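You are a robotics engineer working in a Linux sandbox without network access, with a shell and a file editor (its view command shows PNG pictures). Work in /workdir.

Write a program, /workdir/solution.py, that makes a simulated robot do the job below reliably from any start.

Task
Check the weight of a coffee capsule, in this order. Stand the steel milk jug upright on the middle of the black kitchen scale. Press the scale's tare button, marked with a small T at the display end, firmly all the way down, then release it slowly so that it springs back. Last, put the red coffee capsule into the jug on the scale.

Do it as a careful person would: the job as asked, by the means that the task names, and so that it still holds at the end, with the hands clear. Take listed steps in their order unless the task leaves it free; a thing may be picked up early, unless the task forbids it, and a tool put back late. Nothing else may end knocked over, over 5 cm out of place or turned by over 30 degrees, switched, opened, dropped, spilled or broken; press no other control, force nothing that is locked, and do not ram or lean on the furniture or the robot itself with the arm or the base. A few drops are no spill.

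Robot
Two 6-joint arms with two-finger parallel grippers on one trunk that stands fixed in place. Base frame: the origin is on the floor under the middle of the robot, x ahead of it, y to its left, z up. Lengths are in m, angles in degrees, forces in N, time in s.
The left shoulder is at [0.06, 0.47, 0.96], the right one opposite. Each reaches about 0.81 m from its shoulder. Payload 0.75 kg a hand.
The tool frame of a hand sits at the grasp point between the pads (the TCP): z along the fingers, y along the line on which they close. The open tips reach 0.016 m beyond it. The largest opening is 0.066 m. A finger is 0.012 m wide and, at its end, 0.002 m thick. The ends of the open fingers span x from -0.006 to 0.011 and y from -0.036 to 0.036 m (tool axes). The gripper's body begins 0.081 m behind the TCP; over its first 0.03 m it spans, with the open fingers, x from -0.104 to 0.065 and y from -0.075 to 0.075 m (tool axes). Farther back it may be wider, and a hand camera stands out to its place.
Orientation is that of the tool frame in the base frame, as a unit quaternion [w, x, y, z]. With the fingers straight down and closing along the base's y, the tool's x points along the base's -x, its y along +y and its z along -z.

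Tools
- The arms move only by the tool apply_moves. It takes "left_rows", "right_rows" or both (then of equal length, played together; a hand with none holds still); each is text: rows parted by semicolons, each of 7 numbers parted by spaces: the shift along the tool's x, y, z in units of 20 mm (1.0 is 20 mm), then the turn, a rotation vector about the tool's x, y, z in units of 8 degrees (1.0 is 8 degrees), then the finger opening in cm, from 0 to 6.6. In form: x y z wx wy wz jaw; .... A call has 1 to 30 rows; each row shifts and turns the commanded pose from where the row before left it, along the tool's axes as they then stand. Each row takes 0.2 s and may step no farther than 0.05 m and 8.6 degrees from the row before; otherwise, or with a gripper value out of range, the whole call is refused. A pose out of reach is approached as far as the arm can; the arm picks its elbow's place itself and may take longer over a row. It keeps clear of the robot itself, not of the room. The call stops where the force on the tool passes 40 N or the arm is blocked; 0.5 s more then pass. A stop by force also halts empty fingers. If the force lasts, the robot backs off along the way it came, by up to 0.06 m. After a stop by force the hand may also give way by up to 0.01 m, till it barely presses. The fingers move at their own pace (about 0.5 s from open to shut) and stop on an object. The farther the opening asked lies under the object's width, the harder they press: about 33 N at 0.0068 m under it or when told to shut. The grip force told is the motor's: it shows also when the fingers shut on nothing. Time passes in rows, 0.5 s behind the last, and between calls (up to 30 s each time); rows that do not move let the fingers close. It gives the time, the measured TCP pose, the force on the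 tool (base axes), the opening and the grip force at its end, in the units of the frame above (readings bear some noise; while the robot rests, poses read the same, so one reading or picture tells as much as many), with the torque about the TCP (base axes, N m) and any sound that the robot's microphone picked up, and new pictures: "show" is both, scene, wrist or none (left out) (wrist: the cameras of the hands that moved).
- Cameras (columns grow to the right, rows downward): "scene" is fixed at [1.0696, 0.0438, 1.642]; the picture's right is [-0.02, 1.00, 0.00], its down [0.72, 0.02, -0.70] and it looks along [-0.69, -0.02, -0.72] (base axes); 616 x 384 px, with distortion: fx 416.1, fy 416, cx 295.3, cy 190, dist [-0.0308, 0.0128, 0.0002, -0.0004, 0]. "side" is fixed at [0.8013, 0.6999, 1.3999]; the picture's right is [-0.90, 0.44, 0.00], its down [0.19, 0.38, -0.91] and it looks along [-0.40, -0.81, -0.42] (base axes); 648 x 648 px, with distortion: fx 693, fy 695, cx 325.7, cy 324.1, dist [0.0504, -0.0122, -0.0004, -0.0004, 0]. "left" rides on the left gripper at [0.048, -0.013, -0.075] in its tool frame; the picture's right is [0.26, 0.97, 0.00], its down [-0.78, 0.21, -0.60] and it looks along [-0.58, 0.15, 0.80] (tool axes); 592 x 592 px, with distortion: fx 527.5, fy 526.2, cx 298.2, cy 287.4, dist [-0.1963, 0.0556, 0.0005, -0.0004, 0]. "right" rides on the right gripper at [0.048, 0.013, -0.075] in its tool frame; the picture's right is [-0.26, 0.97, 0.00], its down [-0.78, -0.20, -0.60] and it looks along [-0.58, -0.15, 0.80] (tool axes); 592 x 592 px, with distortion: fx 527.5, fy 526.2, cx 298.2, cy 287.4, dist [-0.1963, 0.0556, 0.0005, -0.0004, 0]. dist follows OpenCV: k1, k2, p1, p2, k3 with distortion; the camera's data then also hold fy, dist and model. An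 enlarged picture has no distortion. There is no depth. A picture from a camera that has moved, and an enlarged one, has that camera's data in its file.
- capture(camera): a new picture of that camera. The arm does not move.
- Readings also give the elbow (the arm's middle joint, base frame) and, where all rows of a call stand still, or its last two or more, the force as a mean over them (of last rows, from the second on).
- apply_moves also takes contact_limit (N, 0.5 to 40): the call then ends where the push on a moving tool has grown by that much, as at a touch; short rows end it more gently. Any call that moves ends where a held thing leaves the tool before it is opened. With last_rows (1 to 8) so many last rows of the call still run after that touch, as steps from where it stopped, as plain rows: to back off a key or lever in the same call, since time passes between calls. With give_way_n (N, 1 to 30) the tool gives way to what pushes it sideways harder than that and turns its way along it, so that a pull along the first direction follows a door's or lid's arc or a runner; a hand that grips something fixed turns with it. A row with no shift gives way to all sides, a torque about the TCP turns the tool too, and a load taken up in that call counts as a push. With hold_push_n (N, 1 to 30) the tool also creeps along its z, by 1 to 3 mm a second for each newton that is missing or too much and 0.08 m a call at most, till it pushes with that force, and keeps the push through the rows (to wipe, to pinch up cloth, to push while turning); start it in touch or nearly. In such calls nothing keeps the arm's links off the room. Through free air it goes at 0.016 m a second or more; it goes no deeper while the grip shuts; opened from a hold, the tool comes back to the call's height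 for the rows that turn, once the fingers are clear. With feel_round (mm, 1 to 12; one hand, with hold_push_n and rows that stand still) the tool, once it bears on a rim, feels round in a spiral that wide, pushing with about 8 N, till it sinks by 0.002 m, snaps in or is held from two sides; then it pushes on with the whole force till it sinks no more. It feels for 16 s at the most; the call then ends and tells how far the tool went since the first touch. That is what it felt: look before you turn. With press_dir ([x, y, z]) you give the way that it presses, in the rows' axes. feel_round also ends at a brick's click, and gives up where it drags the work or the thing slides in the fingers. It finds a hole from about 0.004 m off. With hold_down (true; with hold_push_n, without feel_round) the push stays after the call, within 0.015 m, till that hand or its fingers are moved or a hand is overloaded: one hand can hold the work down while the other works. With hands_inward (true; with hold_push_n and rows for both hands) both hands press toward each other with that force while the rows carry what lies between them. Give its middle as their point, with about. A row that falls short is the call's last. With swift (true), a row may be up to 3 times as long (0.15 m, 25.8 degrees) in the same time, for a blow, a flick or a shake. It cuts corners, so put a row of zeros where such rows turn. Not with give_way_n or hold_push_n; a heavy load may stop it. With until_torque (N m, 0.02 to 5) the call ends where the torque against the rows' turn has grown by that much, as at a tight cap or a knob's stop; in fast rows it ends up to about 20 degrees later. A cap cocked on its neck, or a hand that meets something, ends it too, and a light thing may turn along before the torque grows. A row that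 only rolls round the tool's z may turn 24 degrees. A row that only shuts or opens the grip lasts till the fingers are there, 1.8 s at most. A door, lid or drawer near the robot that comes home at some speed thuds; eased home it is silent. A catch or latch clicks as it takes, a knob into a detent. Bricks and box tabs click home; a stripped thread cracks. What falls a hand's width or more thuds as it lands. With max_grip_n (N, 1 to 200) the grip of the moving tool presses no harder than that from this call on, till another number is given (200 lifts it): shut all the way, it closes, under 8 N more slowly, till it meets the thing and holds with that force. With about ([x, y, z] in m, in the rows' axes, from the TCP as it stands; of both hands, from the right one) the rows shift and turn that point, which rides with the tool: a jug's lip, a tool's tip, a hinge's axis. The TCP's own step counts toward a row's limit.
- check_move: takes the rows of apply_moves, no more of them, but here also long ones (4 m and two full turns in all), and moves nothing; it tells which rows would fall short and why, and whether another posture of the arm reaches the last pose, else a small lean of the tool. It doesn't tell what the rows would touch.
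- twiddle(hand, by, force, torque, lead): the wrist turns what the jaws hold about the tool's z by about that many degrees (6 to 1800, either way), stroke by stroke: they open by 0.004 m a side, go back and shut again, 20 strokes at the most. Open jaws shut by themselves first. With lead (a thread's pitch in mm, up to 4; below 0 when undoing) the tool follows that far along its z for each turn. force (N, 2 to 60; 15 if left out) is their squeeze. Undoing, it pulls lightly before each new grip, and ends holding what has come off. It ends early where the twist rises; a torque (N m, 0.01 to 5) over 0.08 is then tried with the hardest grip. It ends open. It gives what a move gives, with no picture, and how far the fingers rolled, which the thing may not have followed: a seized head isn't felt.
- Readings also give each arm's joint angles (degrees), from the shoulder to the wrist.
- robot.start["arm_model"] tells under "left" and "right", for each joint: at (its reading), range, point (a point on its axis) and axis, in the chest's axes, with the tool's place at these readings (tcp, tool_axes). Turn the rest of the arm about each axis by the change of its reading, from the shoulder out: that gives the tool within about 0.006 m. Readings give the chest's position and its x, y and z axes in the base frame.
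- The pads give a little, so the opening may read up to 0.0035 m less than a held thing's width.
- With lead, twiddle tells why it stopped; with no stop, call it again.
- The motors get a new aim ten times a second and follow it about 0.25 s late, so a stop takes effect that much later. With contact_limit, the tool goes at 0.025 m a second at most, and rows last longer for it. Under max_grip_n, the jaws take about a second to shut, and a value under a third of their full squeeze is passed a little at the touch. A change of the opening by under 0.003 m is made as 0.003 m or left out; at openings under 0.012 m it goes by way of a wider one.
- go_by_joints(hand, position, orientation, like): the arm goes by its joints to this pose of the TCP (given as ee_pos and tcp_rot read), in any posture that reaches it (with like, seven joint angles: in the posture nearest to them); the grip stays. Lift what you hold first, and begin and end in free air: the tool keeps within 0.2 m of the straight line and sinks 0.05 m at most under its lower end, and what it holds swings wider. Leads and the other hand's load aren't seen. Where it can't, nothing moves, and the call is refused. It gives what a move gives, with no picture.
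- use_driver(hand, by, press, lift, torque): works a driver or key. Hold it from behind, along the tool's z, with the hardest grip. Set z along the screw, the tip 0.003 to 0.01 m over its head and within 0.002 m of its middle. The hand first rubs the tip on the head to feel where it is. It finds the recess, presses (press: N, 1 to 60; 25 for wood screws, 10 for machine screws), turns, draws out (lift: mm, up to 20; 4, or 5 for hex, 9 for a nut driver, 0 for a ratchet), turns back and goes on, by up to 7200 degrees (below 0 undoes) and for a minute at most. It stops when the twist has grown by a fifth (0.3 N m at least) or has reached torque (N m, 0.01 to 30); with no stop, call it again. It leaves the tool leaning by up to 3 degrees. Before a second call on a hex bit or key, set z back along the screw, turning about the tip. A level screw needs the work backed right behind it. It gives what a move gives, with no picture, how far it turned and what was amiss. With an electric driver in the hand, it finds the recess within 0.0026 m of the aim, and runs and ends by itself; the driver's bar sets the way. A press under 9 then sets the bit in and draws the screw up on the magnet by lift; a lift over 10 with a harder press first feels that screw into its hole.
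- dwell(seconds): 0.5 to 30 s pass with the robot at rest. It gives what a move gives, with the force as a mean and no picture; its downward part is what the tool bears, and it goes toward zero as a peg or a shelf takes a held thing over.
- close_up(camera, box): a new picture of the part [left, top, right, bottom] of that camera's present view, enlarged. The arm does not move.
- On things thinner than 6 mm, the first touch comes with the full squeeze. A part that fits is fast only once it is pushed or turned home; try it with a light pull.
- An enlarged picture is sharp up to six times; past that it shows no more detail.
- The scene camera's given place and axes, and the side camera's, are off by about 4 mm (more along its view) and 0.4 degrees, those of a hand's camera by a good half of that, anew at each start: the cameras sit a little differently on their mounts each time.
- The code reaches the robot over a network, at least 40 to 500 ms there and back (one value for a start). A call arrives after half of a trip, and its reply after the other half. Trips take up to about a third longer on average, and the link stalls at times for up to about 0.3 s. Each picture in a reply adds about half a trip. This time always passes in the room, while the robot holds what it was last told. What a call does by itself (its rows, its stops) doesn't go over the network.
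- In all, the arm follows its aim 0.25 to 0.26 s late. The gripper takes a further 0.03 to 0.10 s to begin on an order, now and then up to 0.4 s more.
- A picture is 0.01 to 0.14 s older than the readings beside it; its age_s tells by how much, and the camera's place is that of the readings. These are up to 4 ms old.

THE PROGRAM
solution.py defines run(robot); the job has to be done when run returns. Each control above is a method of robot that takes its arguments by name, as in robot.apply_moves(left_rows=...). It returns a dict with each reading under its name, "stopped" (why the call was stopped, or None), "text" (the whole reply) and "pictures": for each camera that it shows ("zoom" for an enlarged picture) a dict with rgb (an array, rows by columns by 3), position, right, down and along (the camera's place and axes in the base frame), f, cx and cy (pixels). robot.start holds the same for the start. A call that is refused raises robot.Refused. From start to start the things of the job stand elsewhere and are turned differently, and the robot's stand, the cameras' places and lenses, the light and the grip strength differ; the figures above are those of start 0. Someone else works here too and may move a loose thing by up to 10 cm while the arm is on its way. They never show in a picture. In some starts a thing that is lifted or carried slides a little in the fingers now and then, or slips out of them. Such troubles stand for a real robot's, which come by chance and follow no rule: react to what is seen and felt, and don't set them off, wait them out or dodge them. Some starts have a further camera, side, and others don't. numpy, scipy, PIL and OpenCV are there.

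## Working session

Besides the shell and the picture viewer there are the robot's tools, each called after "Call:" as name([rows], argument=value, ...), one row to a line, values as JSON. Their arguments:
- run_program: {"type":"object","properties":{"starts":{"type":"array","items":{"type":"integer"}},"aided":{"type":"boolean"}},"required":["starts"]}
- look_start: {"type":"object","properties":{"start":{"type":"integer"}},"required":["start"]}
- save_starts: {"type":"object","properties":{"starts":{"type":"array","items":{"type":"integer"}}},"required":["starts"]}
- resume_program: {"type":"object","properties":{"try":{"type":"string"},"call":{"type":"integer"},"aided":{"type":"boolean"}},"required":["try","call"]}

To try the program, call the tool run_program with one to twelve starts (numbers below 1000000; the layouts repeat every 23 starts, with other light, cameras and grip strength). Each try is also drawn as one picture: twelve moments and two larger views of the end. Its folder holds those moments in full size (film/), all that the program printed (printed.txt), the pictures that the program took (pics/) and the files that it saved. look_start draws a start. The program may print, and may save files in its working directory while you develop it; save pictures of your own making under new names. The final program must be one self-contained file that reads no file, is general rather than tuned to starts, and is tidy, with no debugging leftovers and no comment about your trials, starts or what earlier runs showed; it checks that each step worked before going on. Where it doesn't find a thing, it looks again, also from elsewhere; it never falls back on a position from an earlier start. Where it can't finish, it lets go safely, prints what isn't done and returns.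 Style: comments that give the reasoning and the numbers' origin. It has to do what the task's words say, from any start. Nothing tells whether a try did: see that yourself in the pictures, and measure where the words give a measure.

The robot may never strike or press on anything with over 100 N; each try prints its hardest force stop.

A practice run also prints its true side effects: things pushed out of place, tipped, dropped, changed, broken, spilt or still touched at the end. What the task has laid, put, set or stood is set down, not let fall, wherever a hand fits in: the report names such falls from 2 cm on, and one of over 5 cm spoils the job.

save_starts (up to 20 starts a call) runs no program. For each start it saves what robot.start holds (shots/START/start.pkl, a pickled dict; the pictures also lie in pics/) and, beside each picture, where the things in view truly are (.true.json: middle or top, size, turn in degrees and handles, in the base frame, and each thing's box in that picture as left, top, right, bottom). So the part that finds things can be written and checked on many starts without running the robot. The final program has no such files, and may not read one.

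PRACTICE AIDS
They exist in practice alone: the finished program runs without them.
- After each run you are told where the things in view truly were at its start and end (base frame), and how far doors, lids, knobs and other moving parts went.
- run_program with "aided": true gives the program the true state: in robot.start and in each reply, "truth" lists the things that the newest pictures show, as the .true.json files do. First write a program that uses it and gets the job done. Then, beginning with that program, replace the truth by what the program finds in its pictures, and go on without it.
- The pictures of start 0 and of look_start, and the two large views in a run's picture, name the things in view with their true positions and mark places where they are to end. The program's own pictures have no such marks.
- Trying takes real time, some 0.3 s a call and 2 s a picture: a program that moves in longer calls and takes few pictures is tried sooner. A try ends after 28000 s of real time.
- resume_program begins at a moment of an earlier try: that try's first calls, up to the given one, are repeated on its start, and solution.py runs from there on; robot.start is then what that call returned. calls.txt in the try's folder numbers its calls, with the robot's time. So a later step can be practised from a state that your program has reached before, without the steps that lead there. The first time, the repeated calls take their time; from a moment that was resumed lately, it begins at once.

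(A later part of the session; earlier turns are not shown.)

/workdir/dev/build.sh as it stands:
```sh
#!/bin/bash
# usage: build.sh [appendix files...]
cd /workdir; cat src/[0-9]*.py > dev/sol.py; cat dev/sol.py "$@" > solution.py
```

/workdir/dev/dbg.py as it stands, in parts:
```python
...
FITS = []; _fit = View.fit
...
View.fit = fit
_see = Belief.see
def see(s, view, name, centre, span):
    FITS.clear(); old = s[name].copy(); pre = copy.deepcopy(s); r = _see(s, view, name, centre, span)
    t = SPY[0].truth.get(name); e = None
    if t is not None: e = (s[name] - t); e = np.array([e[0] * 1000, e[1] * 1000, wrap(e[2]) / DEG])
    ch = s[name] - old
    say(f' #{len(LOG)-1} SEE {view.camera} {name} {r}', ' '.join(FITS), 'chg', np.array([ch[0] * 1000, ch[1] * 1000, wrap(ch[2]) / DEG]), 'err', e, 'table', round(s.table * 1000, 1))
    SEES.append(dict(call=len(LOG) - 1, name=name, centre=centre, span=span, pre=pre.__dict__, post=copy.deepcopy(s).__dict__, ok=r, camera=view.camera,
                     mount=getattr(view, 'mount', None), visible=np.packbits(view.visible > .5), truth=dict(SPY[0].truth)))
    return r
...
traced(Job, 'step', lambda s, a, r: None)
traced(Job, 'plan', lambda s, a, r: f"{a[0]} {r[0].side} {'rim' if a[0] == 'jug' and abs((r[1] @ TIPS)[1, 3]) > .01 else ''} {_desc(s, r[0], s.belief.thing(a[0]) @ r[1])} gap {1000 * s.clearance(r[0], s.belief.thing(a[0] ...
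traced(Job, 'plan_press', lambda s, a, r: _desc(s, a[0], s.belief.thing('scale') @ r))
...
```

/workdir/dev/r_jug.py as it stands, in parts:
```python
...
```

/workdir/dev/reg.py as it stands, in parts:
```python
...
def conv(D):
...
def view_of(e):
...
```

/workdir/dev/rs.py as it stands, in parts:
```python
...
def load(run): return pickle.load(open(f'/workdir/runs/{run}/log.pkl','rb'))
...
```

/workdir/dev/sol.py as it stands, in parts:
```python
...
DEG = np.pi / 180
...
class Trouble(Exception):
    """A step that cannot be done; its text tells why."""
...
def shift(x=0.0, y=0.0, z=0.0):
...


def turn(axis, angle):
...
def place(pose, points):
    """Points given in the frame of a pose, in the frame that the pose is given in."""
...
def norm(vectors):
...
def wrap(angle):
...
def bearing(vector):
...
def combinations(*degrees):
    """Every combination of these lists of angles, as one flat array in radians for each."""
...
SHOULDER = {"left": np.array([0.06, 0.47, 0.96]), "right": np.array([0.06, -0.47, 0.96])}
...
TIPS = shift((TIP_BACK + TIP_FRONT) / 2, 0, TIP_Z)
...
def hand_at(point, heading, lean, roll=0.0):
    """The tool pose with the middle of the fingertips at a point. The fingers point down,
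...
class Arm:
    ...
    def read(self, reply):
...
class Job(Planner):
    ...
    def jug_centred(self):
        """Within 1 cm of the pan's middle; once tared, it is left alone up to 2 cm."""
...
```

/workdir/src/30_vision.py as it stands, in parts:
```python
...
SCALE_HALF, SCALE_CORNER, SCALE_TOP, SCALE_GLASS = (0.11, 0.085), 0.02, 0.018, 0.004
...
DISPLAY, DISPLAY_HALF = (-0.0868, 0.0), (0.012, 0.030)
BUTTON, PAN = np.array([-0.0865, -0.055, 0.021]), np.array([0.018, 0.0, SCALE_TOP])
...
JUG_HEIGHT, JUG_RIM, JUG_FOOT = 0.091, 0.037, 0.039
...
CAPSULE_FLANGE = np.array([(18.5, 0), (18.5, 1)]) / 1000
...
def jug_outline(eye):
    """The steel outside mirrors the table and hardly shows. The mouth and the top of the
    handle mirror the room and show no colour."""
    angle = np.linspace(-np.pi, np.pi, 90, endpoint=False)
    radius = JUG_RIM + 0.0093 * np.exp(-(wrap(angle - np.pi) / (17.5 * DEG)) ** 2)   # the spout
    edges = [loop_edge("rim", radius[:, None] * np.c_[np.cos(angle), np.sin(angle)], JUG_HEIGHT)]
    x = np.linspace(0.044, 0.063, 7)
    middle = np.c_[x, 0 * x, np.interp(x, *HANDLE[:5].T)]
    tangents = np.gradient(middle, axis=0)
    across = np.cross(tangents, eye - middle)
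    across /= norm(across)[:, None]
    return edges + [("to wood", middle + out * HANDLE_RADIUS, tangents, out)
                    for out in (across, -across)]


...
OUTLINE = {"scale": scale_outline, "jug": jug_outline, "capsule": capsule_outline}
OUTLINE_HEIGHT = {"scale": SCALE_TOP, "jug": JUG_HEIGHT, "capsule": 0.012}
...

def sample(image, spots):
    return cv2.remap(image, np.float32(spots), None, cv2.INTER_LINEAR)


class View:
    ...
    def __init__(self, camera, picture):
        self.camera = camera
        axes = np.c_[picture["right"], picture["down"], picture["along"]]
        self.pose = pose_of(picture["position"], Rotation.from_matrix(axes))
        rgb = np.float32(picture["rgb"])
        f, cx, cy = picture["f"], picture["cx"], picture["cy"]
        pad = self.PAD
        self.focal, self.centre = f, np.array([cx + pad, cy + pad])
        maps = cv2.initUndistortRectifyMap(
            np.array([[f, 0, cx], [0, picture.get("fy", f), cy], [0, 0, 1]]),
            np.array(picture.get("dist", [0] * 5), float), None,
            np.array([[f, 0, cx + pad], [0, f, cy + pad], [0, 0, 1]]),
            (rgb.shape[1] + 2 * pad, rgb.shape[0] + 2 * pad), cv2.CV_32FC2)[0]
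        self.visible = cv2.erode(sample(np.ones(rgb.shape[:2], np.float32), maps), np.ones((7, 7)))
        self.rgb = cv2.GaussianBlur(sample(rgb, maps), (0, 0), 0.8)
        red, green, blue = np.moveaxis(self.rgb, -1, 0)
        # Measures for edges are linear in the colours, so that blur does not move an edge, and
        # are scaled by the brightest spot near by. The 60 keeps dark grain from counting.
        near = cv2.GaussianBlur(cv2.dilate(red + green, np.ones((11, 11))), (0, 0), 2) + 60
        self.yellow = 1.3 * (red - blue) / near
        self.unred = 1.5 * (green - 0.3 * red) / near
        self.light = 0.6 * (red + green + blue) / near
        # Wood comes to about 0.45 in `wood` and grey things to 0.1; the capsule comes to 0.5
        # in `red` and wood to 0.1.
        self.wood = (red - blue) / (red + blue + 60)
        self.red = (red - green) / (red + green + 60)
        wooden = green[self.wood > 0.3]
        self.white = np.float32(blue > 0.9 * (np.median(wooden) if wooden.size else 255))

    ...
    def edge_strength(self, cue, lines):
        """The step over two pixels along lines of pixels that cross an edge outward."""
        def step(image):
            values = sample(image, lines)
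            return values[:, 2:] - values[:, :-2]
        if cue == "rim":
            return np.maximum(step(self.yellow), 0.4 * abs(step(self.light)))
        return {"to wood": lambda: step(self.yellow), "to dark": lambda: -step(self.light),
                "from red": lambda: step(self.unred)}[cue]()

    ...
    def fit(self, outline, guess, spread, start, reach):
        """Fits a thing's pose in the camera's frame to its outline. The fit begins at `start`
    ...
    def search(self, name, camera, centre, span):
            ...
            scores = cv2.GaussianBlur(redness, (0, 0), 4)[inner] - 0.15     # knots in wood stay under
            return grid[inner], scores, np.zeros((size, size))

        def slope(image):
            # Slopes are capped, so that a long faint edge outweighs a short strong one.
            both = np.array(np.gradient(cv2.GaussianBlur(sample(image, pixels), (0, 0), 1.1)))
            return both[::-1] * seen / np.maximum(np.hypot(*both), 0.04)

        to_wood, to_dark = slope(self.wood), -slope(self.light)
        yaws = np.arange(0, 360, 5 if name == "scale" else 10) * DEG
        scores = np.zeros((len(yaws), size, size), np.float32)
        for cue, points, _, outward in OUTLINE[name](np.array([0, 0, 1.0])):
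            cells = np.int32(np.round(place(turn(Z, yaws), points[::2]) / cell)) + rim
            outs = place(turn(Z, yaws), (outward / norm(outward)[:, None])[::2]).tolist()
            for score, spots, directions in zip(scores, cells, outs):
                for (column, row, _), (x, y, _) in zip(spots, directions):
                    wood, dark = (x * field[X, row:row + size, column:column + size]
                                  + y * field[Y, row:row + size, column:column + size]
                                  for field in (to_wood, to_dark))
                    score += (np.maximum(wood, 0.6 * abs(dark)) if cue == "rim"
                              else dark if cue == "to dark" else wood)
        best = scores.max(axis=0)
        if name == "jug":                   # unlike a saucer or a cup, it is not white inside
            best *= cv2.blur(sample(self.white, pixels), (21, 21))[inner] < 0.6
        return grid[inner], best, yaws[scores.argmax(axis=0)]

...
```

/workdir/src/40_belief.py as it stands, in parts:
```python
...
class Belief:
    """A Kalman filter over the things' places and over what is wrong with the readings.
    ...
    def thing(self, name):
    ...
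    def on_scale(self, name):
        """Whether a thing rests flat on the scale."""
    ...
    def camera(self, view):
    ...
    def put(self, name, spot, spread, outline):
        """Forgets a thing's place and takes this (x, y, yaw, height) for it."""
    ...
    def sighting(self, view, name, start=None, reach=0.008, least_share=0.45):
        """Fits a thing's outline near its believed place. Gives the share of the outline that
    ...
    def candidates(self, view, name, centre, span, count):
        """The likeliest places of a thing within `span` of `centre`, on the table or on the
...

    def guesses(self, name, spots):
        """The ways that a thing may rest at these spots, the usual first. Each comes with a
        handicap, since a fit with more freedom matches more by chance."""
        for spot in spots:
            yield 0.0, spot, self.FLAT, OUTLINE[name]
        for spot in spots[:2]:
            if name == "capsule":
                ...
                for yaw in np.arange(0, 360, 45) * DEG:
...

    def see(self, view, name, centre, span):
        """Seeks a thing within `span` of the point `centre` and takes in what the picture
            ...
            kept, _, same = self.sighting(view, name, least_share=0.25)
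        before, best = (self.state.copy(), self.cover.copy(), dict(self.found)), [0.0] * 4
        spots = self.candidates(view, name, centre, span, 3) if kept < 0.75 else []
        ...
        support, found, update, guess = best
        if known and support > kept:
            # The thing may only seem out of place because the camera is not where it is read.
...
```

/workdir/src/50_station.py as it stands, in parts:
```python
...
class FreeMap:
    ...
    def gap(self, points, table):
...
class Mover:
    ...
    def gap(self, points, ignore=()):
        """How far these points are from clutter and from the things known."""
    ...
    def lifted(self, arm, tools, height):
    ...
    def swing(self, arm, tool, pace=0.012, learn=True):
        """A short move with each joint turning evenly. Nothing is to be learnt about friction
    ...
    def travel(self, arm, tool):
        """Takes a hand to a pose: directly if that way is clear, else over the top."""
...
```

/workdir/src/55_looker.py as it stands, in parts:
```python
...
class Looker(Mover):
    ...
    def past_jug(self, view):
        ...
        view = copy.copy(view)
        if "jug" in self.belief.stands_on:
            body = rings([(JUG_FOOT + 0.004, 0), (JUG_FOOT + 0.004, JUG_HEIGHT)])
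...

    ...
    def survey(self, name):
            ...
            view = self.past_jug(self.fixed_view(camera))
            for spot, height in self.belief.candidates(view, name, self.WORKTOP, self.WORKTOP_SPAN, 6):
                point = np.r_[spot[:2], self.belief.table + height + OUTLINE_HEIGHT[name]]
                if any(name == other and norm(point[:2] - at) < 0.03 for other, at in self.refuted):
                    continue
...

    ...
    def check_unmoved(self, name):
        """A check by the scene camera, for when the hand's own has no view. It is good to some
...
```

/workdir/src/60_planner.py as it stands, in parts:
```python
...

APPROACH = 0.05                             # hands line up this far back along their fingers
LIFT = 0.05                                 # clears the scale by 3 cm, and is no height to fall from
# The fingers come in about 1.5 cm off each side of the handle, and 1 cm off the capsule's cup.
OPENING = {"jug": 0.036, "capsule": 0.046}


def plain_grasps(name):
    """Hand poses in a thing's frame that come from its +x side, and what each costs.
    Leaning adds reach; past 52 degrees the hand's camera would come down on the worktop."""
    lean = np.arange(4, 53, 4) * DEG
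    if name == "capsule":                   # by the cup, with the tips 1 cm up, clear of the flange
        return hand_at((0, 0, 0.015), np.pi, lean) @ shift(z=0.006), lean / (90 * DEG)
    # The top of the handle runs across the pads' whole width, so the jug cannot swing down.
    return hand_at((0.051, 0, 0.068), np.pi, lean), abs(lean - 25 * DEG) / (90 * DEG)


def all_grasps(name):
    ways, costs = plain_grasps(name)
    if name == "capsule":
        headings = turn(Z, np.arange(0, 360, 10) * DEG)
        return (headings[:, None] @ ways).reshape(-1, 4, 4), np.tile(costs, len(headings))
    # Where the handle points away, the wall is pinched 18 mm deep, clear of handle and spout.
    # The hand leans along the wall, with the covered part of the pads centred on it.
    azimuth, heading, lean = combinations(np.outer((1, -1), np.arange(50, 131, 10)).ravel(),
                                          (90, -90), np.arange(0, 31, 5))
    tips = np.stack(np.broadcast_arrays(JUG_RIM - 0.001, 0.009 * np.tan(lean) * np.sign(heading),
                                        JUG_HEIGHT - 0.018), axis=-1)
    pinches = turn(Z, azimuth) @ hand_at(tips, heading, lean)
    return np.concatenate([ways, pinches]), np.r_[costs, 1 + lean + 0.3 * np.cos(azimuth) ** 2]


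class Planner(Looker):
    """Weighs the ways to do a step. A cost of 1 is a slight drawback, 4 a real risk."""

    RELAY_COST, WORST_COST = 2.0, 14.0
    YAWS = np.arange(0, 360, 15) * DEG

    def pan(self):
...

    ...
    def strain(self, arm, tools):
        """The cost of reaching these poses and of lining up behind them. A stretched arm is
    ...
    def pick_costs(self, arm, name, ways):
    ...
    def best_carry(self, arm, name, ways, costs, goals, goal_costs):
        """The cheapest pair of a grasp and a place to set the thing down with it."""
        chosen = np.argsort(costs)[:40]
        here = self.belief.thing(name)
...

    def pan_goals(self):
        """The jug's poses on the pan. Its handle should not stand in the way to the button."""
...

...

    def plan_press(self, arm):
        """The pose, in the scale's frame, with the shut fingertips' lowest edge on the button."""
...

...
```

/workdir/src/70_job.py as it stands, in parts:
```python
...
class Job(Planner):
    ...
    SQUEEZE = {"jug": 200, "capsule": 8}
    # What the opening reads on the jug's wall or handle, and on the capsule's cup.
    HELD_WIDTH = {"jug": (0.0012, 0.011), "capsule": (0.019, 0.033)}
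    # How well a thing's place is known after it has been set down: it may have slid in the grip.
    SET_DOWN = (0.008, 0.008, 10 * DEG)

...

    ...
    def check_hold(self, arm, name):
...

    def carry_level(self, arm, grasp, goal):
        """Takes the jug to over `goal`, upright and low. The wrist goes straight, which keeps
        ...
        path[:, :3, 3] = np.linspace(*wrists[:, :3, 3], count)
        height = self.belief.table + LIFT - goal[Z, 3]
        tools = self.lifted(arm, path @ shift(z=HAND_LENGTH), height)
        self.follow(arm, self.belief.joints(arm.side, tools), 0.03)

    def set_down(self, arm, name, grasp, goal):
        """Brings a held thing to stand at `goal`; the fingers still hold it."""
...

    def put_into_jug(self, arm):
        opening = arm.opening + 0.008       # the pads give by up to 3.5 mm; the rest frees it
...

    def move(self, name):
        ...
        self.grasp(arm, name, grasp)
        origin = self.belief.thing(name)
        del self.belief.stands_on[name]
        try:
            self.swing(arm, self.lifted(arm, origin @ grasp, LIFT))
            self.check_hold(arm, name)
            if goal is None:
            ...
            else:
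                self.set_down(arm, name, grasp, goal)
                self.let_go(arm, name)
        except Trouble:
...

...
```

View /workdir/dev/m0.png

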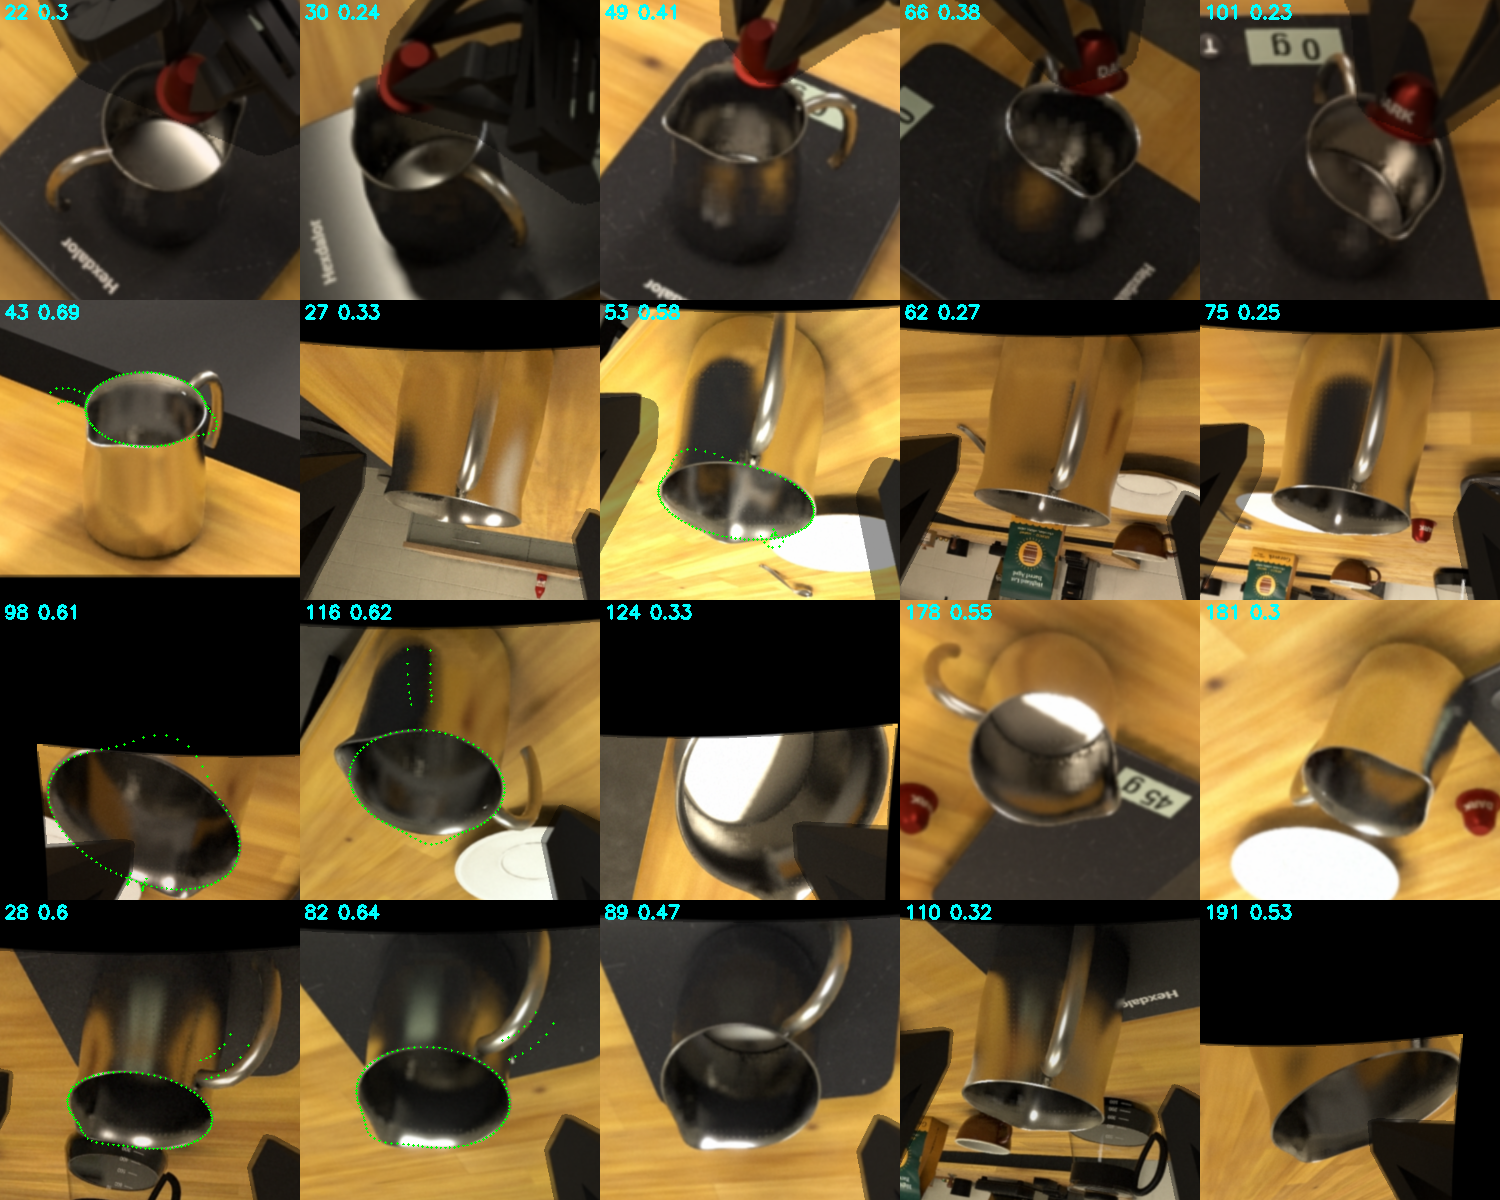

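```bash
cd /workdir; python3 - <<'E'
def sub(f,a,b):
    s=open(f).read(); assert s.count(a)==1,(f,a,s.count(a)); open(f,'w').write(s.replace(a,b))
f='src/30_vision.py'
sub(f,'''    return edges + [("to wood", middle''','''    return edges + [("handle", middle''')
sub(f,'''        # Wood comes to about''','''        # Thin bright lines, as a steel edge draws on any ground. Wood has little blue.
        line = cv2.morphologyEx(blue, cv2.MORPH_TOPHAT, np.ones((7, 7)))
        self.glint = line / (cv2.blur(blue, (15, 15)) + 60)
        # Wood comes to about''')
sub(f,'''            return np.maximum(step(self.yellow), 0.4 * abs(step(self.light)))
''','''            glint = sample(self.glint, lines)[:, 1:-1]
            return np.max([step(self.yellow), P[0] * abs(step(self.light)), P[1] * glint], axis=0)
        if cue == "handle":
            return np.maximum(step(self.yellow), -P[2] * step(self.light))
''')
sub(f,'''        to_wood, to_dark = slope(self.wood), -slope(self.light)
''','''        to_wood, to_dark = slope(self.wood), -slope(self.light)
        glint = sample(cv2.dilate(self.glint, np.ones((3, 3))), pixels)
        glint = np.minimum(cv2.GaussianBlur(glint, (0, 0), 0.7) / P[3], P[4]) * seen
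''')
sub(f,'''                    wood, dark = (x * field[X, row:row + size, column:column + size]
                                  + y * field[Y, row:row + size, column:column + size]
                                  for field in (to_wood, to_dark))
                    score += (np.maximum(wood, 0.6 * abs(dark)) if cue == "rim"
                              else dark if cue == "to dark" else wood)
''','''                    at = np.s_[row:row + size, column:column + size]
                    wood, dark = (x * field[X][at] + y * field[Y][at] for field in (to_wood, to_dark))
                    if cue == "rim":
                        score += np.maximum(np.maximum(wood, P[5] * abs(dark)), glint[at])
                    elif cue == "handle":
                        score += np.maximum(wood, P[6] * dark)
                    else:
                        score += dark if cue == "to dark" else wood
''')
sub(f,'''def sample(image''','''P = [0.4, 0.4, 0.4, 0.25, 1.0, 0.6, 0.8, 0, 0]


def sample(image''')
E
dev/build.sh; cd dev; python3 - <<'E'
from reg import *
S=pickle.load(open('jugset.pkl','rb')); T=[]
for e in S:
    v=view_of(e); b=conv(e['post']); t=e['truth']['jug']; eye=b.camera(v)[:3,3]-np.r_[t[:2],e['truth']['jugzt'][0]+.046]
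    el=np.arcsin(eye[2]/norm(eye))/DEG
    if e['kind']=='pos' and (el<27 or norm(eye)<.135): continue
    if any(e['run']==o['run'] and e['call']==o['call'] for o in T): continue
    T.append(e)
print(len(T)); pickle.dump(T,open('jugset.pkl','wb'))
E
sed -i 's/^S=pickle.load.*/&\nimport sol\nif os.environ.get("P"): sol.P[:]=eval(os.environ["P"])/' r_jug.py; export OMP_NUM_THREADS=1; python3 r_jug.py v; for p in "[.4,0,.4,.25,0,.6,.8,0,0]" "[.2,.6,.4,.25,1,.4,.8,0,0]" "[0,.6,.4,.25,1,0,.8,0,0]"; do echo $p; P=$p python3 r_jug.py; done
```

```text
169
   17 013_start6 6 scene moved [  0.45 -14.94  -1.27   0.  ] (0.945, 0) [(0.88, 1.0)]
   21 013_start6 64 scene None  (0.963, 0) [(0.25, 1.0), (0.19, 1.0), (0.1, 1.0), (0.29, 1.0), (0.22, 1.0)]
   28 013_start8 61 scene None  (0.963, 0) [(0.13, 1.0), (0.2, 1.0), (0.29, 1.0), (0.26, 1.0), (0.18, 1.0)]
   33 015_start1 6 scene moved [  -7.85   -5.23 -149.71    0.  ] (0.945, 0) [(0.58, 1.0), (0.08, 1.0), (0.09, 1.0), (0.56, 1.0), (0.12, 1.0)]
   47 015_start10 67 scene None  (0.963, 0) [(0.52, 0.86), (0.36, 1.0), (0.19, 1.0), (0.54, 0.87), (0.38, 1.0)]
   62 015_start12 75 scene moved [  2.21   3.94 177.81   0.  ] (0.963, 0) [(0.67, 0.9), (0.22, 1.0), (0.15, 1.0), (0.68, 0.9), (0.23, 0.99)]
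   78 015_start3 101 scene None  (0.963, 0) [(0.52, 0.83), (0.23, 1.0), (0.29, 1.0), (0.61, 0.82), (0.28, 1.0)]
   110 015_start9 62 scene moved [-1.61 -0.03 26.85  0.  ] (0.963, 0) [(0.31, 1.0), (0.16, 1.0), (0.72, 0.72), (0.25, 1.0), (0.17, 1.0)]
   127 016_start11 120 scene moved [  5.53  -3.78 -12.57   0.  ] (0.945, 0) [(0.79, 1.0)]
   150 016_start16 70 scene None  (0.963, 0) [(0.21, 1.0), (0.25, 1.0), (0.21, 1.0), (0.31, 1.0), (0.21, 1.0)]
fixed 37 bad 10 pct [0.29 0.31 0.78 0.88 0.9  0.93 0.94]
   132 016_start13 90 left moved [  -1.17   -0.07 -142.95    0.  ] (0.945, 0) [(0.15, 0.81), (0.62, 0.63), (0.06, 0.91), (0.15, 0.78), (0.37, 0.5)]
   159 017_start14 288 left None  (0.95, 17) [(0.25, 1.0), (0.22, 1.0), (0.15, 1.0), (0.27, 1.0), (0.21, 1.0)]
wrist wood 47 bad 2 pct [0.27 0.74 0.77 0.83 0.88 0.89 0.91]
   76 015_start3 50 left moved [-2.5   1.18 -9.28  0.  ] (0.963, 0) [(0.58, 1.0), (0.15, 0.77), (0.18, 0.76), (0.59, 1.0), (0.13, 0.79)]
wrist scale 41 bad 1 pct [0.59 0.64 0.72 0.77 0.83 0.89 0.93]
neg 44 bad 0 pct [0.14 0.16 0.23 0.26 0.29 0.34 0.39]
[.4,0,.4,.25,0,.6,.8,0,0]
fixed 37 bad 11 pct [0.25 0.28 0.62 0.84 0.88 0.91 0.93]
wrist wood 47 bad 5 pct [0.3  0.56 0.84 0.89 0.9  0.93 0.95]
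wrist scale 41 bad 2 pct [0.59 0.61 0.69 0.78 0.83 0.93 0.96]
neg 44 bad 0 pct [0.14 0.16 0.22 0.27 0.29 0.37 0.45]
[.2,.6,.4,.25,1,.4,.8,0,0]
fixed 37 bad 10 pct [0.23 0.31 0.76 0.85 0.91 0.94 0.96]
wrist wood 47 bad 3 pct [0.34 0.61 0.75 0.79 0.83 0.89 0.9 ]
wrist scale 41 bad 4 pct [0.6  0.66 0.69 0.77 0.84 0.93 0.94]
neg 44 bad 0 pct [0.15 0.16 0.2  0.24 0.27 0.35 0.38]
[0,.6,.4,.25,1,0,.8,0,0]
fixed 37 bad 9 pct [0.25 0.43 0.74 0.86 0.91 0.94 0.96]
wrist wood 47 bad 3 pct [0.24 0.61 0.72 0.78 0.82 0.88 0.9 ]
wrist scale 41 bad 4 pct [0.64 0.64 0.68 0.77 0.84 0.93 0.94]
neg 44 bad 0 pct [0.12 0.16 0.19 0.23 0.25 0.35 0.39]
```

```bash
cd /workdir; python3 - <<'E'
f='src/40_belief.py'
s=open(f).read()
a=s.index('    def guesses('); b=s.index('    def see(self, view, name')
s=s[:a]+'''    def guesses(self, name, spot):
        """The other ways that a thing may rest at a spot: turned otherwise, or fallen. Each
        has a handicap, since a fit with more freedom matches more by chance."""
        askew = np.r_[spot[:3], SCALE_TOP / 2]
        if name == "jug":
            yield 0.12, askew, self.ASKEW, jug_outline
            for yaw in np.arange(15, 360, 15) * DEG:
                yield 0.0, spot + (0, 0, yaw, 0), self.FLAT, jug_outline
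                yield 0.12, askew + (0, 0, yaw, 0), self.ASKEW, jug_outline
        if name == "capsule":
            yield 0.12, askew, self.ASKEW, capsule_outline
            yield 0.05, spot, self.FLAT, upturned_capsule_outline
            for yaw in np.arange(0, 360, 45) * DEG:
                yield 0.05, spot + (0, 0, yaw, 0), self.FLAT, lying_capsule_outline
                yield 0.15, askew + (0, 0, yaw, 0), self.ASKEW, lying_capsule_outline

    def seek(self, view, name, centre, span):
        """The best fit of a thing within `span` of `centre`, wherever it was believed to be:
        its score, the pose, the update, and the arguments of `put` that these go with."""
        def attempt(handicap, *guess):
            trial = copy.deepcopy(self)
            trial.put(name, *guess)
            support, found, update = trial.sighting(view, name)
            return support - handicap, found, update, guess

        fits = [attempt(0.0, spot, self.FLAT, OUTLINE[name])
                for spot in self.candidates(view, name, centre, span, 4)]
        best = max(fits, key=lambda fit: fit[0], default=[0.0] * 4)
        if 0.22 < best[0] < 0.85:           # neither hopeless nor beyond doubt
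            fits += [attempt(*guess) for guess in self.guesses(name, best[3][0])]
        return max(fits + [best], key=lambda fit: fit[0])

'''+s[b:]
a=s.index('        before, best = (self.state.copy()'); b=s.index('        if known and support > kept:')
s=s[:a]+'''        support, found, update, guess = self.seek(view, name, centre, span) if kept < 0.75 else [0] * 4
'''+s[b:]
open(f,'w').write(s)
E
dev/build.sh; cd dev;  export OMP_NUM_THREADS=1; time python3 r_jug.py v
```

```text
   17 013_start6 6 scene moved [  0.45 -14.94  -1.27   0.  ] (0.945, 0) [(0.88, 1.0), (0.1, 1.0), (0.12, 1.0), (0.16, 1.0)]
   21 013_start6 64 scene None  (0.963, 0) [(0.25, 1.0), (0.19, 1.0), (0.1, 1.0), (0.15, 1.0), (0.29, 1.0)]
   150 016_start16 70 scene None  (0.963, 0) [(0.21, 1.0), (0.25, 1.0), (0.21, 1.0), (0.22, 1.0), (0.21, 1.0)]
fixed 37 bad 3 pct [0.3  0.56 0.86 0.88 0.92 0.94 0.94]
   159 017_start14 288 left None  (0.95, 17) [(0.25, 1.0), (0.22, 1.0), (0.15, 1.0), (0.13, 1.0), (0.27, 1.0)]
wrist wood 47 bad 1 pct [0.38 0.76 0.8  0.85 0.88 0.9  1.  ]
wrist scale 41 bad 0 pct [0.63 0.7  0.73 0.77 0.85 0.89 0.93]
neg 44 bad 0 pct [0.12 0.13 0.18 0.27 0.3  0.38 0.49]
real	3m14.231s
user	6m8.451s
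sys	0m3.034s
```

```bash
cd /workdir; python3 - <<'E'
def sub(f,a,b):
    s=open(f).read(); assert s.count(a)==1,(f,a,s.count(a)); open(f,'w').write(s.replace(a,b))
def cut(f,a,b,new):
    s=open(f).read(); i=s.index(a); j=s.index(b,i); open(f,'w').write(s[:i]+new+s[j:])
sub('src/40_belief.py','if kept < 0.75 else [0] * 4','if kept < 0.65 else [0] * 4')
for f in 'src/50_station.py','src/55_looker.py','src/70_job.py':
    s=open(f).read().replace('belief.stands_on','belief.found'); open(f,'w').write(s)
f='src/55_looker.py'
sub(f,'''            for spot, height in self.belief.candidates(view, name, self.WORKTOP, self.WORKTOP_SPAN, 6):
                point = np.r_[spot[:2], self.belief.table + height + OUTLINE_HEIGHT[name]]
''','''            for x, y, _, height in self.belief.candidates(view, name, self.WORKTOP, self.WORKTOP_SPAN, 5):
                point = np.array([x, y, self.belief.table + height + OUTLINE_HEIGHT[name]])
''')
f='src/60_planner.py'
cut(f,'APPROACH = 0.05','class Planner','''APPROACH = 0.05                             # hands line up this far back along their fingers
LIFT = 0.055                                # clears the scale even if the jug slides 3 cm down
# The fingers come in about 1.5 cm off each side of the jug's wall, and 1 cm off the capsule's cup.
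OPENING = {"jug": 0.036, "capsule": 0.046}
# Leaning adds reach; past 50 degrees the hand's camera would come down on the worktop.
LEANS = np.arange(0, 51, 5)


def jug_grasps():
    """Hand poses in the jug's frame, their leans and their costs.

    The jug is too wide for the hand, so its wall is pinched, clear of handle and spout. Held
    so, it stays upright if the grip falters; held by the handle, it would swing and tip over.
    The hand leans along the wall, with the covered part of the pads centred on it. That part
    grows longer with the lean and the wall is curved, so a leaning hand goes in less deep."""
    azimuth, heading, lean = combinations(np.outer((1, -1), np.arange(50, 131, 10)).ravel(),
                                          (90, -90), LEANS)
    tips = np.stack(np.broadcast_arrays(JUG_RIM - 0.001, 0.008 * np.tan(lean) * np.sign(heading),
                                        JUG_HEIGHT - 0.023 + 0.009 * lean), axis=-1)
    return turn(Z, azimuth) @ hand_at(tips, heading, lean), lean, 0.3 * np.cos(azimuth) ** 2


def capsule_grasps(lying):
    """The same for the capsule: by its cup, with the tips 1 cm up, clear of the flange.
    On its side it is best taken across its axis, else along it."""
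    heading, lean = combinations(np.arange(0, 360, 10), LEANS)
    costs = lying * (0.5 * np.sin(heading) ** 2 + 1.5 * np.sin(2 * heading) ** 2)
    return hand_at((0, 0, 0.015), heading, lean) @ shift(z=0.006), lean, costs


def lean_cost(name, lean, hanging=True):
    """Past 30 degrees the pads only wedge on the curved wall, and a hanging jug twists in them."""
    return 0.7 * lean + (name == "jug" and hanging) * np.maximum(lean / (6 * DEG) - 4.5, 0) ** 2


''')
cut(f,'    def pan_goals','    def plan_press','''    def pan_goals(self, short):
        """The jug's poses on the pan, or `short` of its middle toward the working arm, and
        their costs. The foot stays on the glass and off the display, and the handle should
        not stand in the way to the button."""
        scale = self.belief.thing("scale")
        toward = place(np.linalg.inv(scale), SHOULDER[self.worker().side][None])[0, :2] - PAN[:2]
        room = np.array([-DISPLAY[X] - DISPLAY_HALF[X], SCALE_HALF[Y]]) - JUG_FOOT - 0.005
        spot = np.clip(PAN[:2] + short * toward / norm(toward), -room, room)
        off_button = abs(wrap(self.YAWS - bearing(BUTTON - PAN)))
        return (scale @ shift(*spot, SCALE_TOP) @ turn(Z, self.YAWS),
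                np.maximum(1 - off_button / (70 * DEG), 0))

    def relay_goals(self, name):
        """Poses on bare worktop where the working arm can take a thing over, with their costs."""
        worker, (x, y) = self.worker(), np.mgrid[0.2:0.75:0.02, -0.5:0.5:0.02].reshape(2, -1)
        spots = shift(x, y, self.belief.table)
        radius, grip = (JUG_FOOT, 0.07) if name == "jug" else (CAPSULE_FLANGE[0, 0], 0.01)
        room = self.gap(spots[:, :3, 3], [name]) - radius
        heading = bearing(spots[:, :3, 3] - SHOULDER[worker.side])
        costs = np.maximum(2.5 - room / 0.02, 0) ** 2 + np.min([
            self.strain(worker, spots @ hand_at((0, 0, grip), heading, lean)) + lean_cost(name, lean)
            for lean in LEANS * DEG], axis=0)
        good = (room > 0.015) & (costs < self.WORST_COST / 2)
        # With handle and spout in line with that arm, the wall is free on both sides.
        costs = costs[good, None] + 0.3 * np.sin(self.YAWS - heading[good, None]) ** 2
        return (spots[good, None] @ turn(Z, self.YAWS)).reshape(-1, 4, 4), costs.ravel()

    def plan(self, name):
        """The next move of a thing: the arm, the grasp, and the pose to set it down at, which
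        is None for the jug's inside. If the working arm cannot well take the thing and bring
        it there in one go, either arm first puts it where it can. A jug that stands on the
        scale is slid, so that a leaning hand can take it the last bit to a far pan."""
        worker, sliding = self.worker(), name == "jug" and self.belief.on_scale(name)
        ways, leans, costs = (jug_grasps() if name == "jug" else
                              capsule_grasps(self.belief.found[name] is lying_capsule_outline))
        picks = {arm: costs + lean_cost(name, leans, not sliding) + self.pick_costs(arm, name, ways)
                 for arm in self.arms.values()}
        options = [(picks[worker].min(), worker, ways[picks[worker].argmin()], None)]
        if name == "jug":
            options = []
            for short in (0.0,) if sliding else (0.0, 0.035, 0.06):
                goals, onward = self.pan_goals(short)
                options.append(self.best_carry(worker, name, ways, picks[worker], goals,
                                               onward + self.RELAY_COST * (short > 0)))
        direct = min(option[0] for option in options)
        if not sliding and direct > self.RELAY_COST + min(pick.min() for pick in picks.values()):
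            goals, onward = self.relay_goals(name)
            # What the working arm would pay at the pan, it will also pay after the relay.
            at_pan = min(direct - picks[worker].min(), 3) if np.isfinite(direct) else 0
            options += [self.best_carry(arm, name, ways, pick, goals, onward + at_pan + self.RELAY_COST)
                        for arm, pick in picks.items() if len(goals) and np.isfinite(pick.min())]
        cost, *move = min(options, key=lambda option: option[0])
        if cost > self.WORST_COST:
            raise Trouble(f"neither hand has a safe way to move the {name}")
        return move

''')
sub(f,'chosen = np.argsort(costs)[:40]','chosen = np.argsort(costs)[:40 if len(goals) > 100 else None]')
f='src/70_job.py'
sub(f,'''    # What the opening reads on the jug's wall or handle, and on the capsule's cup.
    HELD_WIDTH = {"jug": (0.0012, 0.011), "capsule": (0.019, 0.033)}''','''    # What the opening reads on the jug's wall, and on the capsule's cup or flange.
    HELD_WIDTH = {"jug": (0.0012, 0.011), "capsule": (0.017, 0.040)}''')
sub(f,'SET_DOWN = (0.008, 0.008, 10 * DEG)','SET_DOWN = (0.008, 0.008, 10 * DEG, 0, 0, 0)')
sub(f,'''self.belief.put(name, self.belief[name], self.belief.found[name], self.SET_DOWN)''','''self.belief.put(name, self.belief[name][:4], self.SET_DOWN, self.belief.found[name])''')
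sub(f,'def carry_level(self, arm, grasp, goal):','def carry_level(self, arm, grasp, goal, height):')
sub(f,'''        height = self.belief.table + LIFT - goal[Z, 3]
''','')
cut(f,'    def set_down','    def put_into_jug','''    def set_down(self, arm, name, grasp, goal, sliding=False):
        """Brings a held thing to stand at `goal`; the fingers still hold it."""
        tool, height = goal @ grasp, SCALE_TOP * (goal[Z, 3] > self.belief.table + SCALE_TOP / 2)
        if name == "jug":
            self.carry_level(arm, grasp, goal, 0.002 if sliding else LIFT - height)
        else:
            self.travel(arm, self.lifted(arm, tool, LIFT))
        self.check_hold(arm, name)
        if not sliding:
            self.swing(arm, self.lifted(arm, tool, 0.015))
        # Aiming 5 mm too low makes sure of the touch; the soft arm presses with some 4 N.
        self.swing(arm, self.lifted(arm, tool, -0.005), 0.004, learn=False)
        self.belief.put(name, [*goal[:2, 3], bearing(goal[:3, X]), height], self.SET_DOWN, OUTLINE[name])
        if height:
            self.check_unmoved("scale")

''')
sub(f,'''        origin = self.belief.thing(name)
''','''        origin, sliding = self.belief.thing(name), name == "jug" and self.belief.on_scale(name)
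''')
sub(f,'''            self.swing(arm, self.lifted(arm, origin @ grasp, LIFT))
''','''            if not sliding:
                self.swing(arm, self.lifted(arm, origin @ grasp, LIFT))
''')
sub(f,'''                self.set_down(arm, name, grasp, goal)
''','''                self.set_down(arm, name, grasp, goal, sliding)
''')
sub(f,'self.belief.found["jug"] > 0 and','self.belief.on_scale("jug") and')
f='dev/dbg.py'
sub(f,'e = (s[name] - t)','e = (s[name][:3] - t)')
sub(f,'''pre=pre.__dict__, post=copy.deepcopy(s).__dict__''','''pre=_dump(pre), post=_dump(s)''')
sub(f,'''_see = Belief.see''','''def _dump(b):
    d = copy.deepcopy(b).__dict__; d['found'] = {k: v.__name__ for k, v in d['found'].items()}; return d
_see = Belief.see''')
sub(f,"' '.join(FITS), 'chg'","' '.join(FITS[:3]) + (f' ..{len(FITS)} max {max(FITS)}' if len(FITS) > 3 else ''), (s.found[name].__name__[:5] + f' z{s[name][3]*1000:.0f} tilt{norm(s[name][4:])/DEG:.0f}' if r == 'moved' else ''), 'chg'")
sub(f,"""{'rim' if a[0] == 'jug' and abs((r[1] @ TIPS)[1, 3]) > .01 else ''} ""","")
E
sed -n 1,60p dev/p1.py
```

```text
from tv import *
class R:
    Refused=ValueError
    def __init__(s,d): s.start=d
ims=[]
for s in (eval(sys.argv[1]) if len(sys.argv)>1 else range(23)):
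    d=pickle.load(open(f'shots/{s}/start.pkl','rb'));t=truth(json.load(open(f'shots/{s}/pics/000_scene.true.json'))['things'])
    j=Job(R(d));b=j.belief;b.state[0]=.9
    for n in('scale','jug','capsule'): b.put(n,t[n],0,[.003,.003,.02])
    for v in j.fixed_views.values(): j.map_clutter(v)
    im=np.dstack([np.uint8(np.clip(j.free.room/.08,0,1)*200+55*(j.free.room>0))]*3).copy()
    px=lambda p:tuple(int(a) for a in ((np.array(p[:2])-j.free.CORNER)/j.free.CELL)[::-1])
    o=[];t0=time.time()
    def desc(arm,tool):
        q=b.joints(arm.side,tool);return 'lean%.0f bend%.0f roll%.0f gap%.0f'%(np.arccos(-tool[2,2])/DEG,q[2]/DEG,q[5]/DEG,1000*j.clearance(arm,tool,OPENING[n],[n]))
    for n in('jug','capsule'):
        cv2.circle(im,px(b[n]),13 if n=='jug' else 6,(255,0,0),1)
        for k in range(4):
            try: arm,g,goal=j.plan(n)
            except Trouble as e: o.append(str(e));break
            j.busy=arm
            o.append(f"\n   {n} {arm.side} {'rim' if n=='jug' and abs((g@TIPS)[1,3])>.01 else ''} [{desc(arm,b.thing(n)@g)}]")
            if goal is None:
                T=j.plan_drop(arm,.035);o.append(f'-> drop [{desc(arm,T)}] tips z {((T@TIPS)[2,3]-j.middle("jug")[2])*1000:.0f}');break
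            h=SCALE_TOP*(goal[2,3]>.91);o.append(f'-> {goal[:2,3]} yaw {bearing(goal[:3,0])/DEG:.0f} [{desc(arm,goal@g)}]')
            b.put(n,[*goal[:2,3],bearing(goal[:3,0])],h,[.003,.003,.02]);cv2.circle(im,px(b[n]),13 if n=='jug' else 6,(0,160,255),2)
            if h:
                T=b.thing('scale')@j.plan_press(arm);q=b.joints(arm.side,T);o.append('press lean%.0f bend%.0f roll%.0f gap%.0f'%(np.arccos(-T[2,2])/DEG,q[2]/DEG,q[5]/DEG,1000*j.clearance(arm,T,0,['scale','clutter'])));break
    print(s,'%.1fs'%(time.time()-t0),*o);ims.append(im[20:,80:420])
mont(ims,5,340,'dev/m0.png',250)
```

```bash
cd /workdir; python3 - <<'E'
def cut(f,a,b,new):
    s=open(f).read(); i=s.index(a); j=s.index(b,i); open(f,'w').write(s[:i]+new+s[j:])
cut('src/60_planner.py','''        options = [(picks[worker].min(), worker''','''        cost, *move = min''','''        direct = picks[worker].min()
        options = [(direct, worker, ways[picks[worker].argmin()], None)]
        if not sliding and direct > self.RELAY_COST + min(pick.min() for pick in picks.values()):
            goals, onward = self.relay_goals(name)
            options += [self.best_carry(arm, name, ways, pick, goals, onward + self.RELAY_COST)
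                        for arm, pick in picks.items() if len(goals) and np.isfinite(pick.min())]
        if name == "jug" and direct == min(option[0] for option in options) < np.inf:
            options = [self.best_carry(worker, name, ways, picks[worker], *self.pan_goals(short))
                       for short in ((0.0,) if sliding else (0.0, 0.035, 0.06))]
''')
s=open('src/60_planner.py').read()
s=s.replace("np.maximum(1 - off_button / (70 * DEG), 0))","np.maximum(1 - off_button / (70 * DEG), 0) + self.RELAY_COST * (short > 0))")
open('src/60_planner.py','w').write(s)
s=open('dev/p1.py').read()
s=s.replace("b.put(n,t[n],0,[.003,.003,.02])","b.put(n,[*t[n],0],[.003,.003,.02,0,0,0],OUTLINE[n])").replace("bearing(goal[:3,0])],h,[.003,.003,.02])","bearing(goal[:3,0]),h],[.003,.003,.02,0,0,0],OUTLINE[n])").replace("            if h:\n","            if h and j.jug_centred():\n").replace(""" {'rim' if n=='jug' and abs((g@TIPS)[1,3])>.01 else ''}""","").replace('''f"\\n   {n}''','''f"| {n}''')
open('dev/p1.py','w').write(s)
E
dev/build.sh; timeout 560 python3 -u dev/p1.py | sed 's/ roll-\?[0-9]*//g; s/lean/L/g; s/bend/b/g; s/gap/g/g; s/capsule/cap/g'
```

```text
0 5.1s | jug left [L40 b32 g49] -> [0.67 0.18] yaw -30 [L40 b34 g67] press L25 b48 g30 | cap left [L50 b29 g10] -> drop [L50 b48 g-6] tips z -2
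1 3.6s | jug left [L30 b37 g48] -> [0.58 0.11] yaw -90 [L30 b40 g66] | jug left [L50 b56 g68] -> [0.63 0.08] yaw -60 [L50 b44 g68] press L30 b43 g27 | cap left [L50 b31 g6] -> drop [L50 b42 g-6] tips z -2
2 2.6s | jug right [L10 b66 g47] -> [ 0.4  -0.02] yaw -75 [L10 b44 g47] | jug left [L30 b58 g48] -> [0.57 0.07] yaw -60 [L30 b30 g66] | jug left [L50 b61 g68] -> [0.62 0.03] yaw -60 [L50 b34 g68] press L40 b48 g34 | cap right [L50 b46 g12] -> [0.4  0.06] yaw 60 [L50 b70 g19] | cap left [L5 b52 g21] -> drop [L60 b48 g-2] tips z 2
3 2.4s | jug left [L35 b29 g49] -> [0.55 0.08] yaw -15 [L35 b49 g67] press L20 b50 g18 | cap right [L25 b41 g20] -> [ 0.48 -0.08] yaw -45 [L25 b65 g23] | cap left [L40 b38 g17] -> drop [L35 b47 g-10] tips z -7
4 1.0s | jug left [L25 b64 g48] -> [0.59 0.23] yaw 135 [L25 b52 g66] press L10 b61 g23 | cap left [L30 b45 g11] -> drop [L25 b48 g-12] tips z -10
5 1.0s | jug left [L30 b50 g48] -> [0.63 0.2 ] yaw 180 [L30 b39 g66] press L20 b59 g18 | cap left [L5 b52 g20] -> drop [L35 b45 g-10] tips z -7
6 0.8s | jug left [L10 b55 g47] -> [0.54 0.28] yaw -30 [L10 b52 g65] press L10 b84 g24 | cap left [L15 b46 g12] -> drop [L10 b54 g-15] tips z -18
7 2.7s | jug right [L5 b75 g46] -> [0.34 0.  ] yaw 120 [L5 b47 g46] | jug left [L25 b63 g48] -> [0.58 0.15] yaw 120 [L25 b41 g66] | jug left [L45 b67 g68] -> [0.63 0.12] yaw 120 [L45 b45 g68] press L25 b46 g24 | cap left [L15 b48 g21] -> drop [L45 b44 g-7] tips z -4
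8 3.9s | jug right [L15 b68 g47] -> [0.34 0.02] yaw 105 [L15 b50 g47] | jug left [L30 b79 g48] -> [0.64 0.21] yaw 135 [L30 b39 g66] | jug left [L50 b66 g68] -> [0.69 0.18] yaw 135 [L50 b44 g68] press L25 b43 g31 | cap left [L50 b28 g0] -> drop [L50 b43 g-6] tips z -2
9 1.1s | jug left [L30 b39 g48] -> [0.49 0.08] yaw 0 [L30 b60 g66] press L15 b56 g21 | cap left [L35 b57 g12] -> drop [L25 b51 g-12] tips z -10
10 1.1s | jug left [L25 b62 g48] -> [0.56 0.18] yaw 135 [L25 b45 g66] press L10 b59 g18 | cap left [L40 b42 g0] -> drop [L25 b51 g-12] tips z -10
11 2.6s | jug left [L35 b34 g49] -> [0.52 0.08] yaw 120 [L35 b47 g67] press L15 b49 g18 | cap left [L50 b34 g3] -> drop [L30 b48 g-11] tips z -9
12 4.2s | jug right [L15 b54 g47] -> [0.38 0.  ] yaw 120 [L15 b49 g47] | jug left [L30 b66 g52] -> [0.64 0.21] yaw 135 [L30 b35 g66] | jug left [L50 b64 g68] -> [0.69 0.18] yaw 135 [L50 b42 g68] press L30 b49 g39 | cap left [L30 b43 g42] -> drop [L55 b47 g-4] tips z -0
13 1.0s | jug left [L25 b67 g48] -> [0.63 0.24] yaw 0 [L25 b41 g66] press L10 b54 g20 | cap left [L25 b45 g42] -> drop [L30 b46 g-11] tips z -9
14 3.1s | jug right [L15 b68 g47] -> [0.36 0.02] yaw 30 [L15 b46 g47] | jug left [L30 b58 g57] -> [0.58 0.12] yaw 0 [L30 b42 g66] | jug left [L50 b67 g68] -> [0.63 0.08] yaw 0 [L50 b44 g68] press L30 b45 g22 | cap right [L45 b37 g9] -> [0.42 0.08] yaw -30 [L45 b46 g30] | cap left [L5 b53 g33] -> drop [L50 b44 g-6] tips z -2
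15 3.7s | jug right [L25 b41 g48] -> [0.4  0.04] yaw 105 [L25 b44 g66] | jug left [L30 b73 g66] -> [0.65 0.2 ] yaw 135 [L30 b34 g66] | jug left [L50 b63 g68] -> [0.69 0.18] yaw 135 [L50 b41 g68] press L30 b48 g39 | cap left [L45 b33 g9] -> drop [L55 b46 g-4] tips z -0
16 1.3s | jug left [L30 b36 g48] -> [0.55 0.13] yaw -75 [L30 b53 g66] press L10 b49 g27 | cap left [L0 b52 g11] -> drop [L25 b44 g-12] tips z -10
17 1.2s neither hand has a safe way to move the jug | cap left [L15 b45 g21] -> drop [L60 b41 g-2] tips z 2
18 1.2s | jug left [L25 b44 g48] -> [0.47 0.18] yaw -75 [L25 b78 g66] press L10 b79 g24 | cap left [L5 b52 g15] -> drop [L10 b58 g-15] tips z -18
19 0.9s | jug left [L10 b51 g47] -> [0.5  0.33] yaw 135 [L10 b64 g65] press L15 b76 g20 | cap left [L20 b40 g28] -> drop [L0 b59 g-15] tips z -20
20 1.2s | jug left [L20 b89 g48] -> [0.57 0.23] yaw 105 [L20 b51 g66] press L10 b67 g22 | cap left [L15 b47 g32] -> drop [L20 b48 g-13] tips z -12
21 2.2s | jug left [L30 b29 g48] -> [0.58 0.13] yaw -45 [L30 b44 g66] | jug left [L50 b70 g68] -> [0.63 0.09] yaw -45 [L50 b48 g68] press L30 b48 g28 | cap right [L45 b28 g11] -> [0.4  0.08] yaw -45 [L45 b53 g21] | cap left [L0 b53 g36] -> drop [L50 b46 g-6] tips z -2
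22 2.6s | jug left [L35 b34 g49] -> [0.51 0.08] yaw 90 [L35 b55 g67] press L15 b51 g28 | cap left [L45 b23 g11] -> drop [L25 b45 g-12] tips z -10
```

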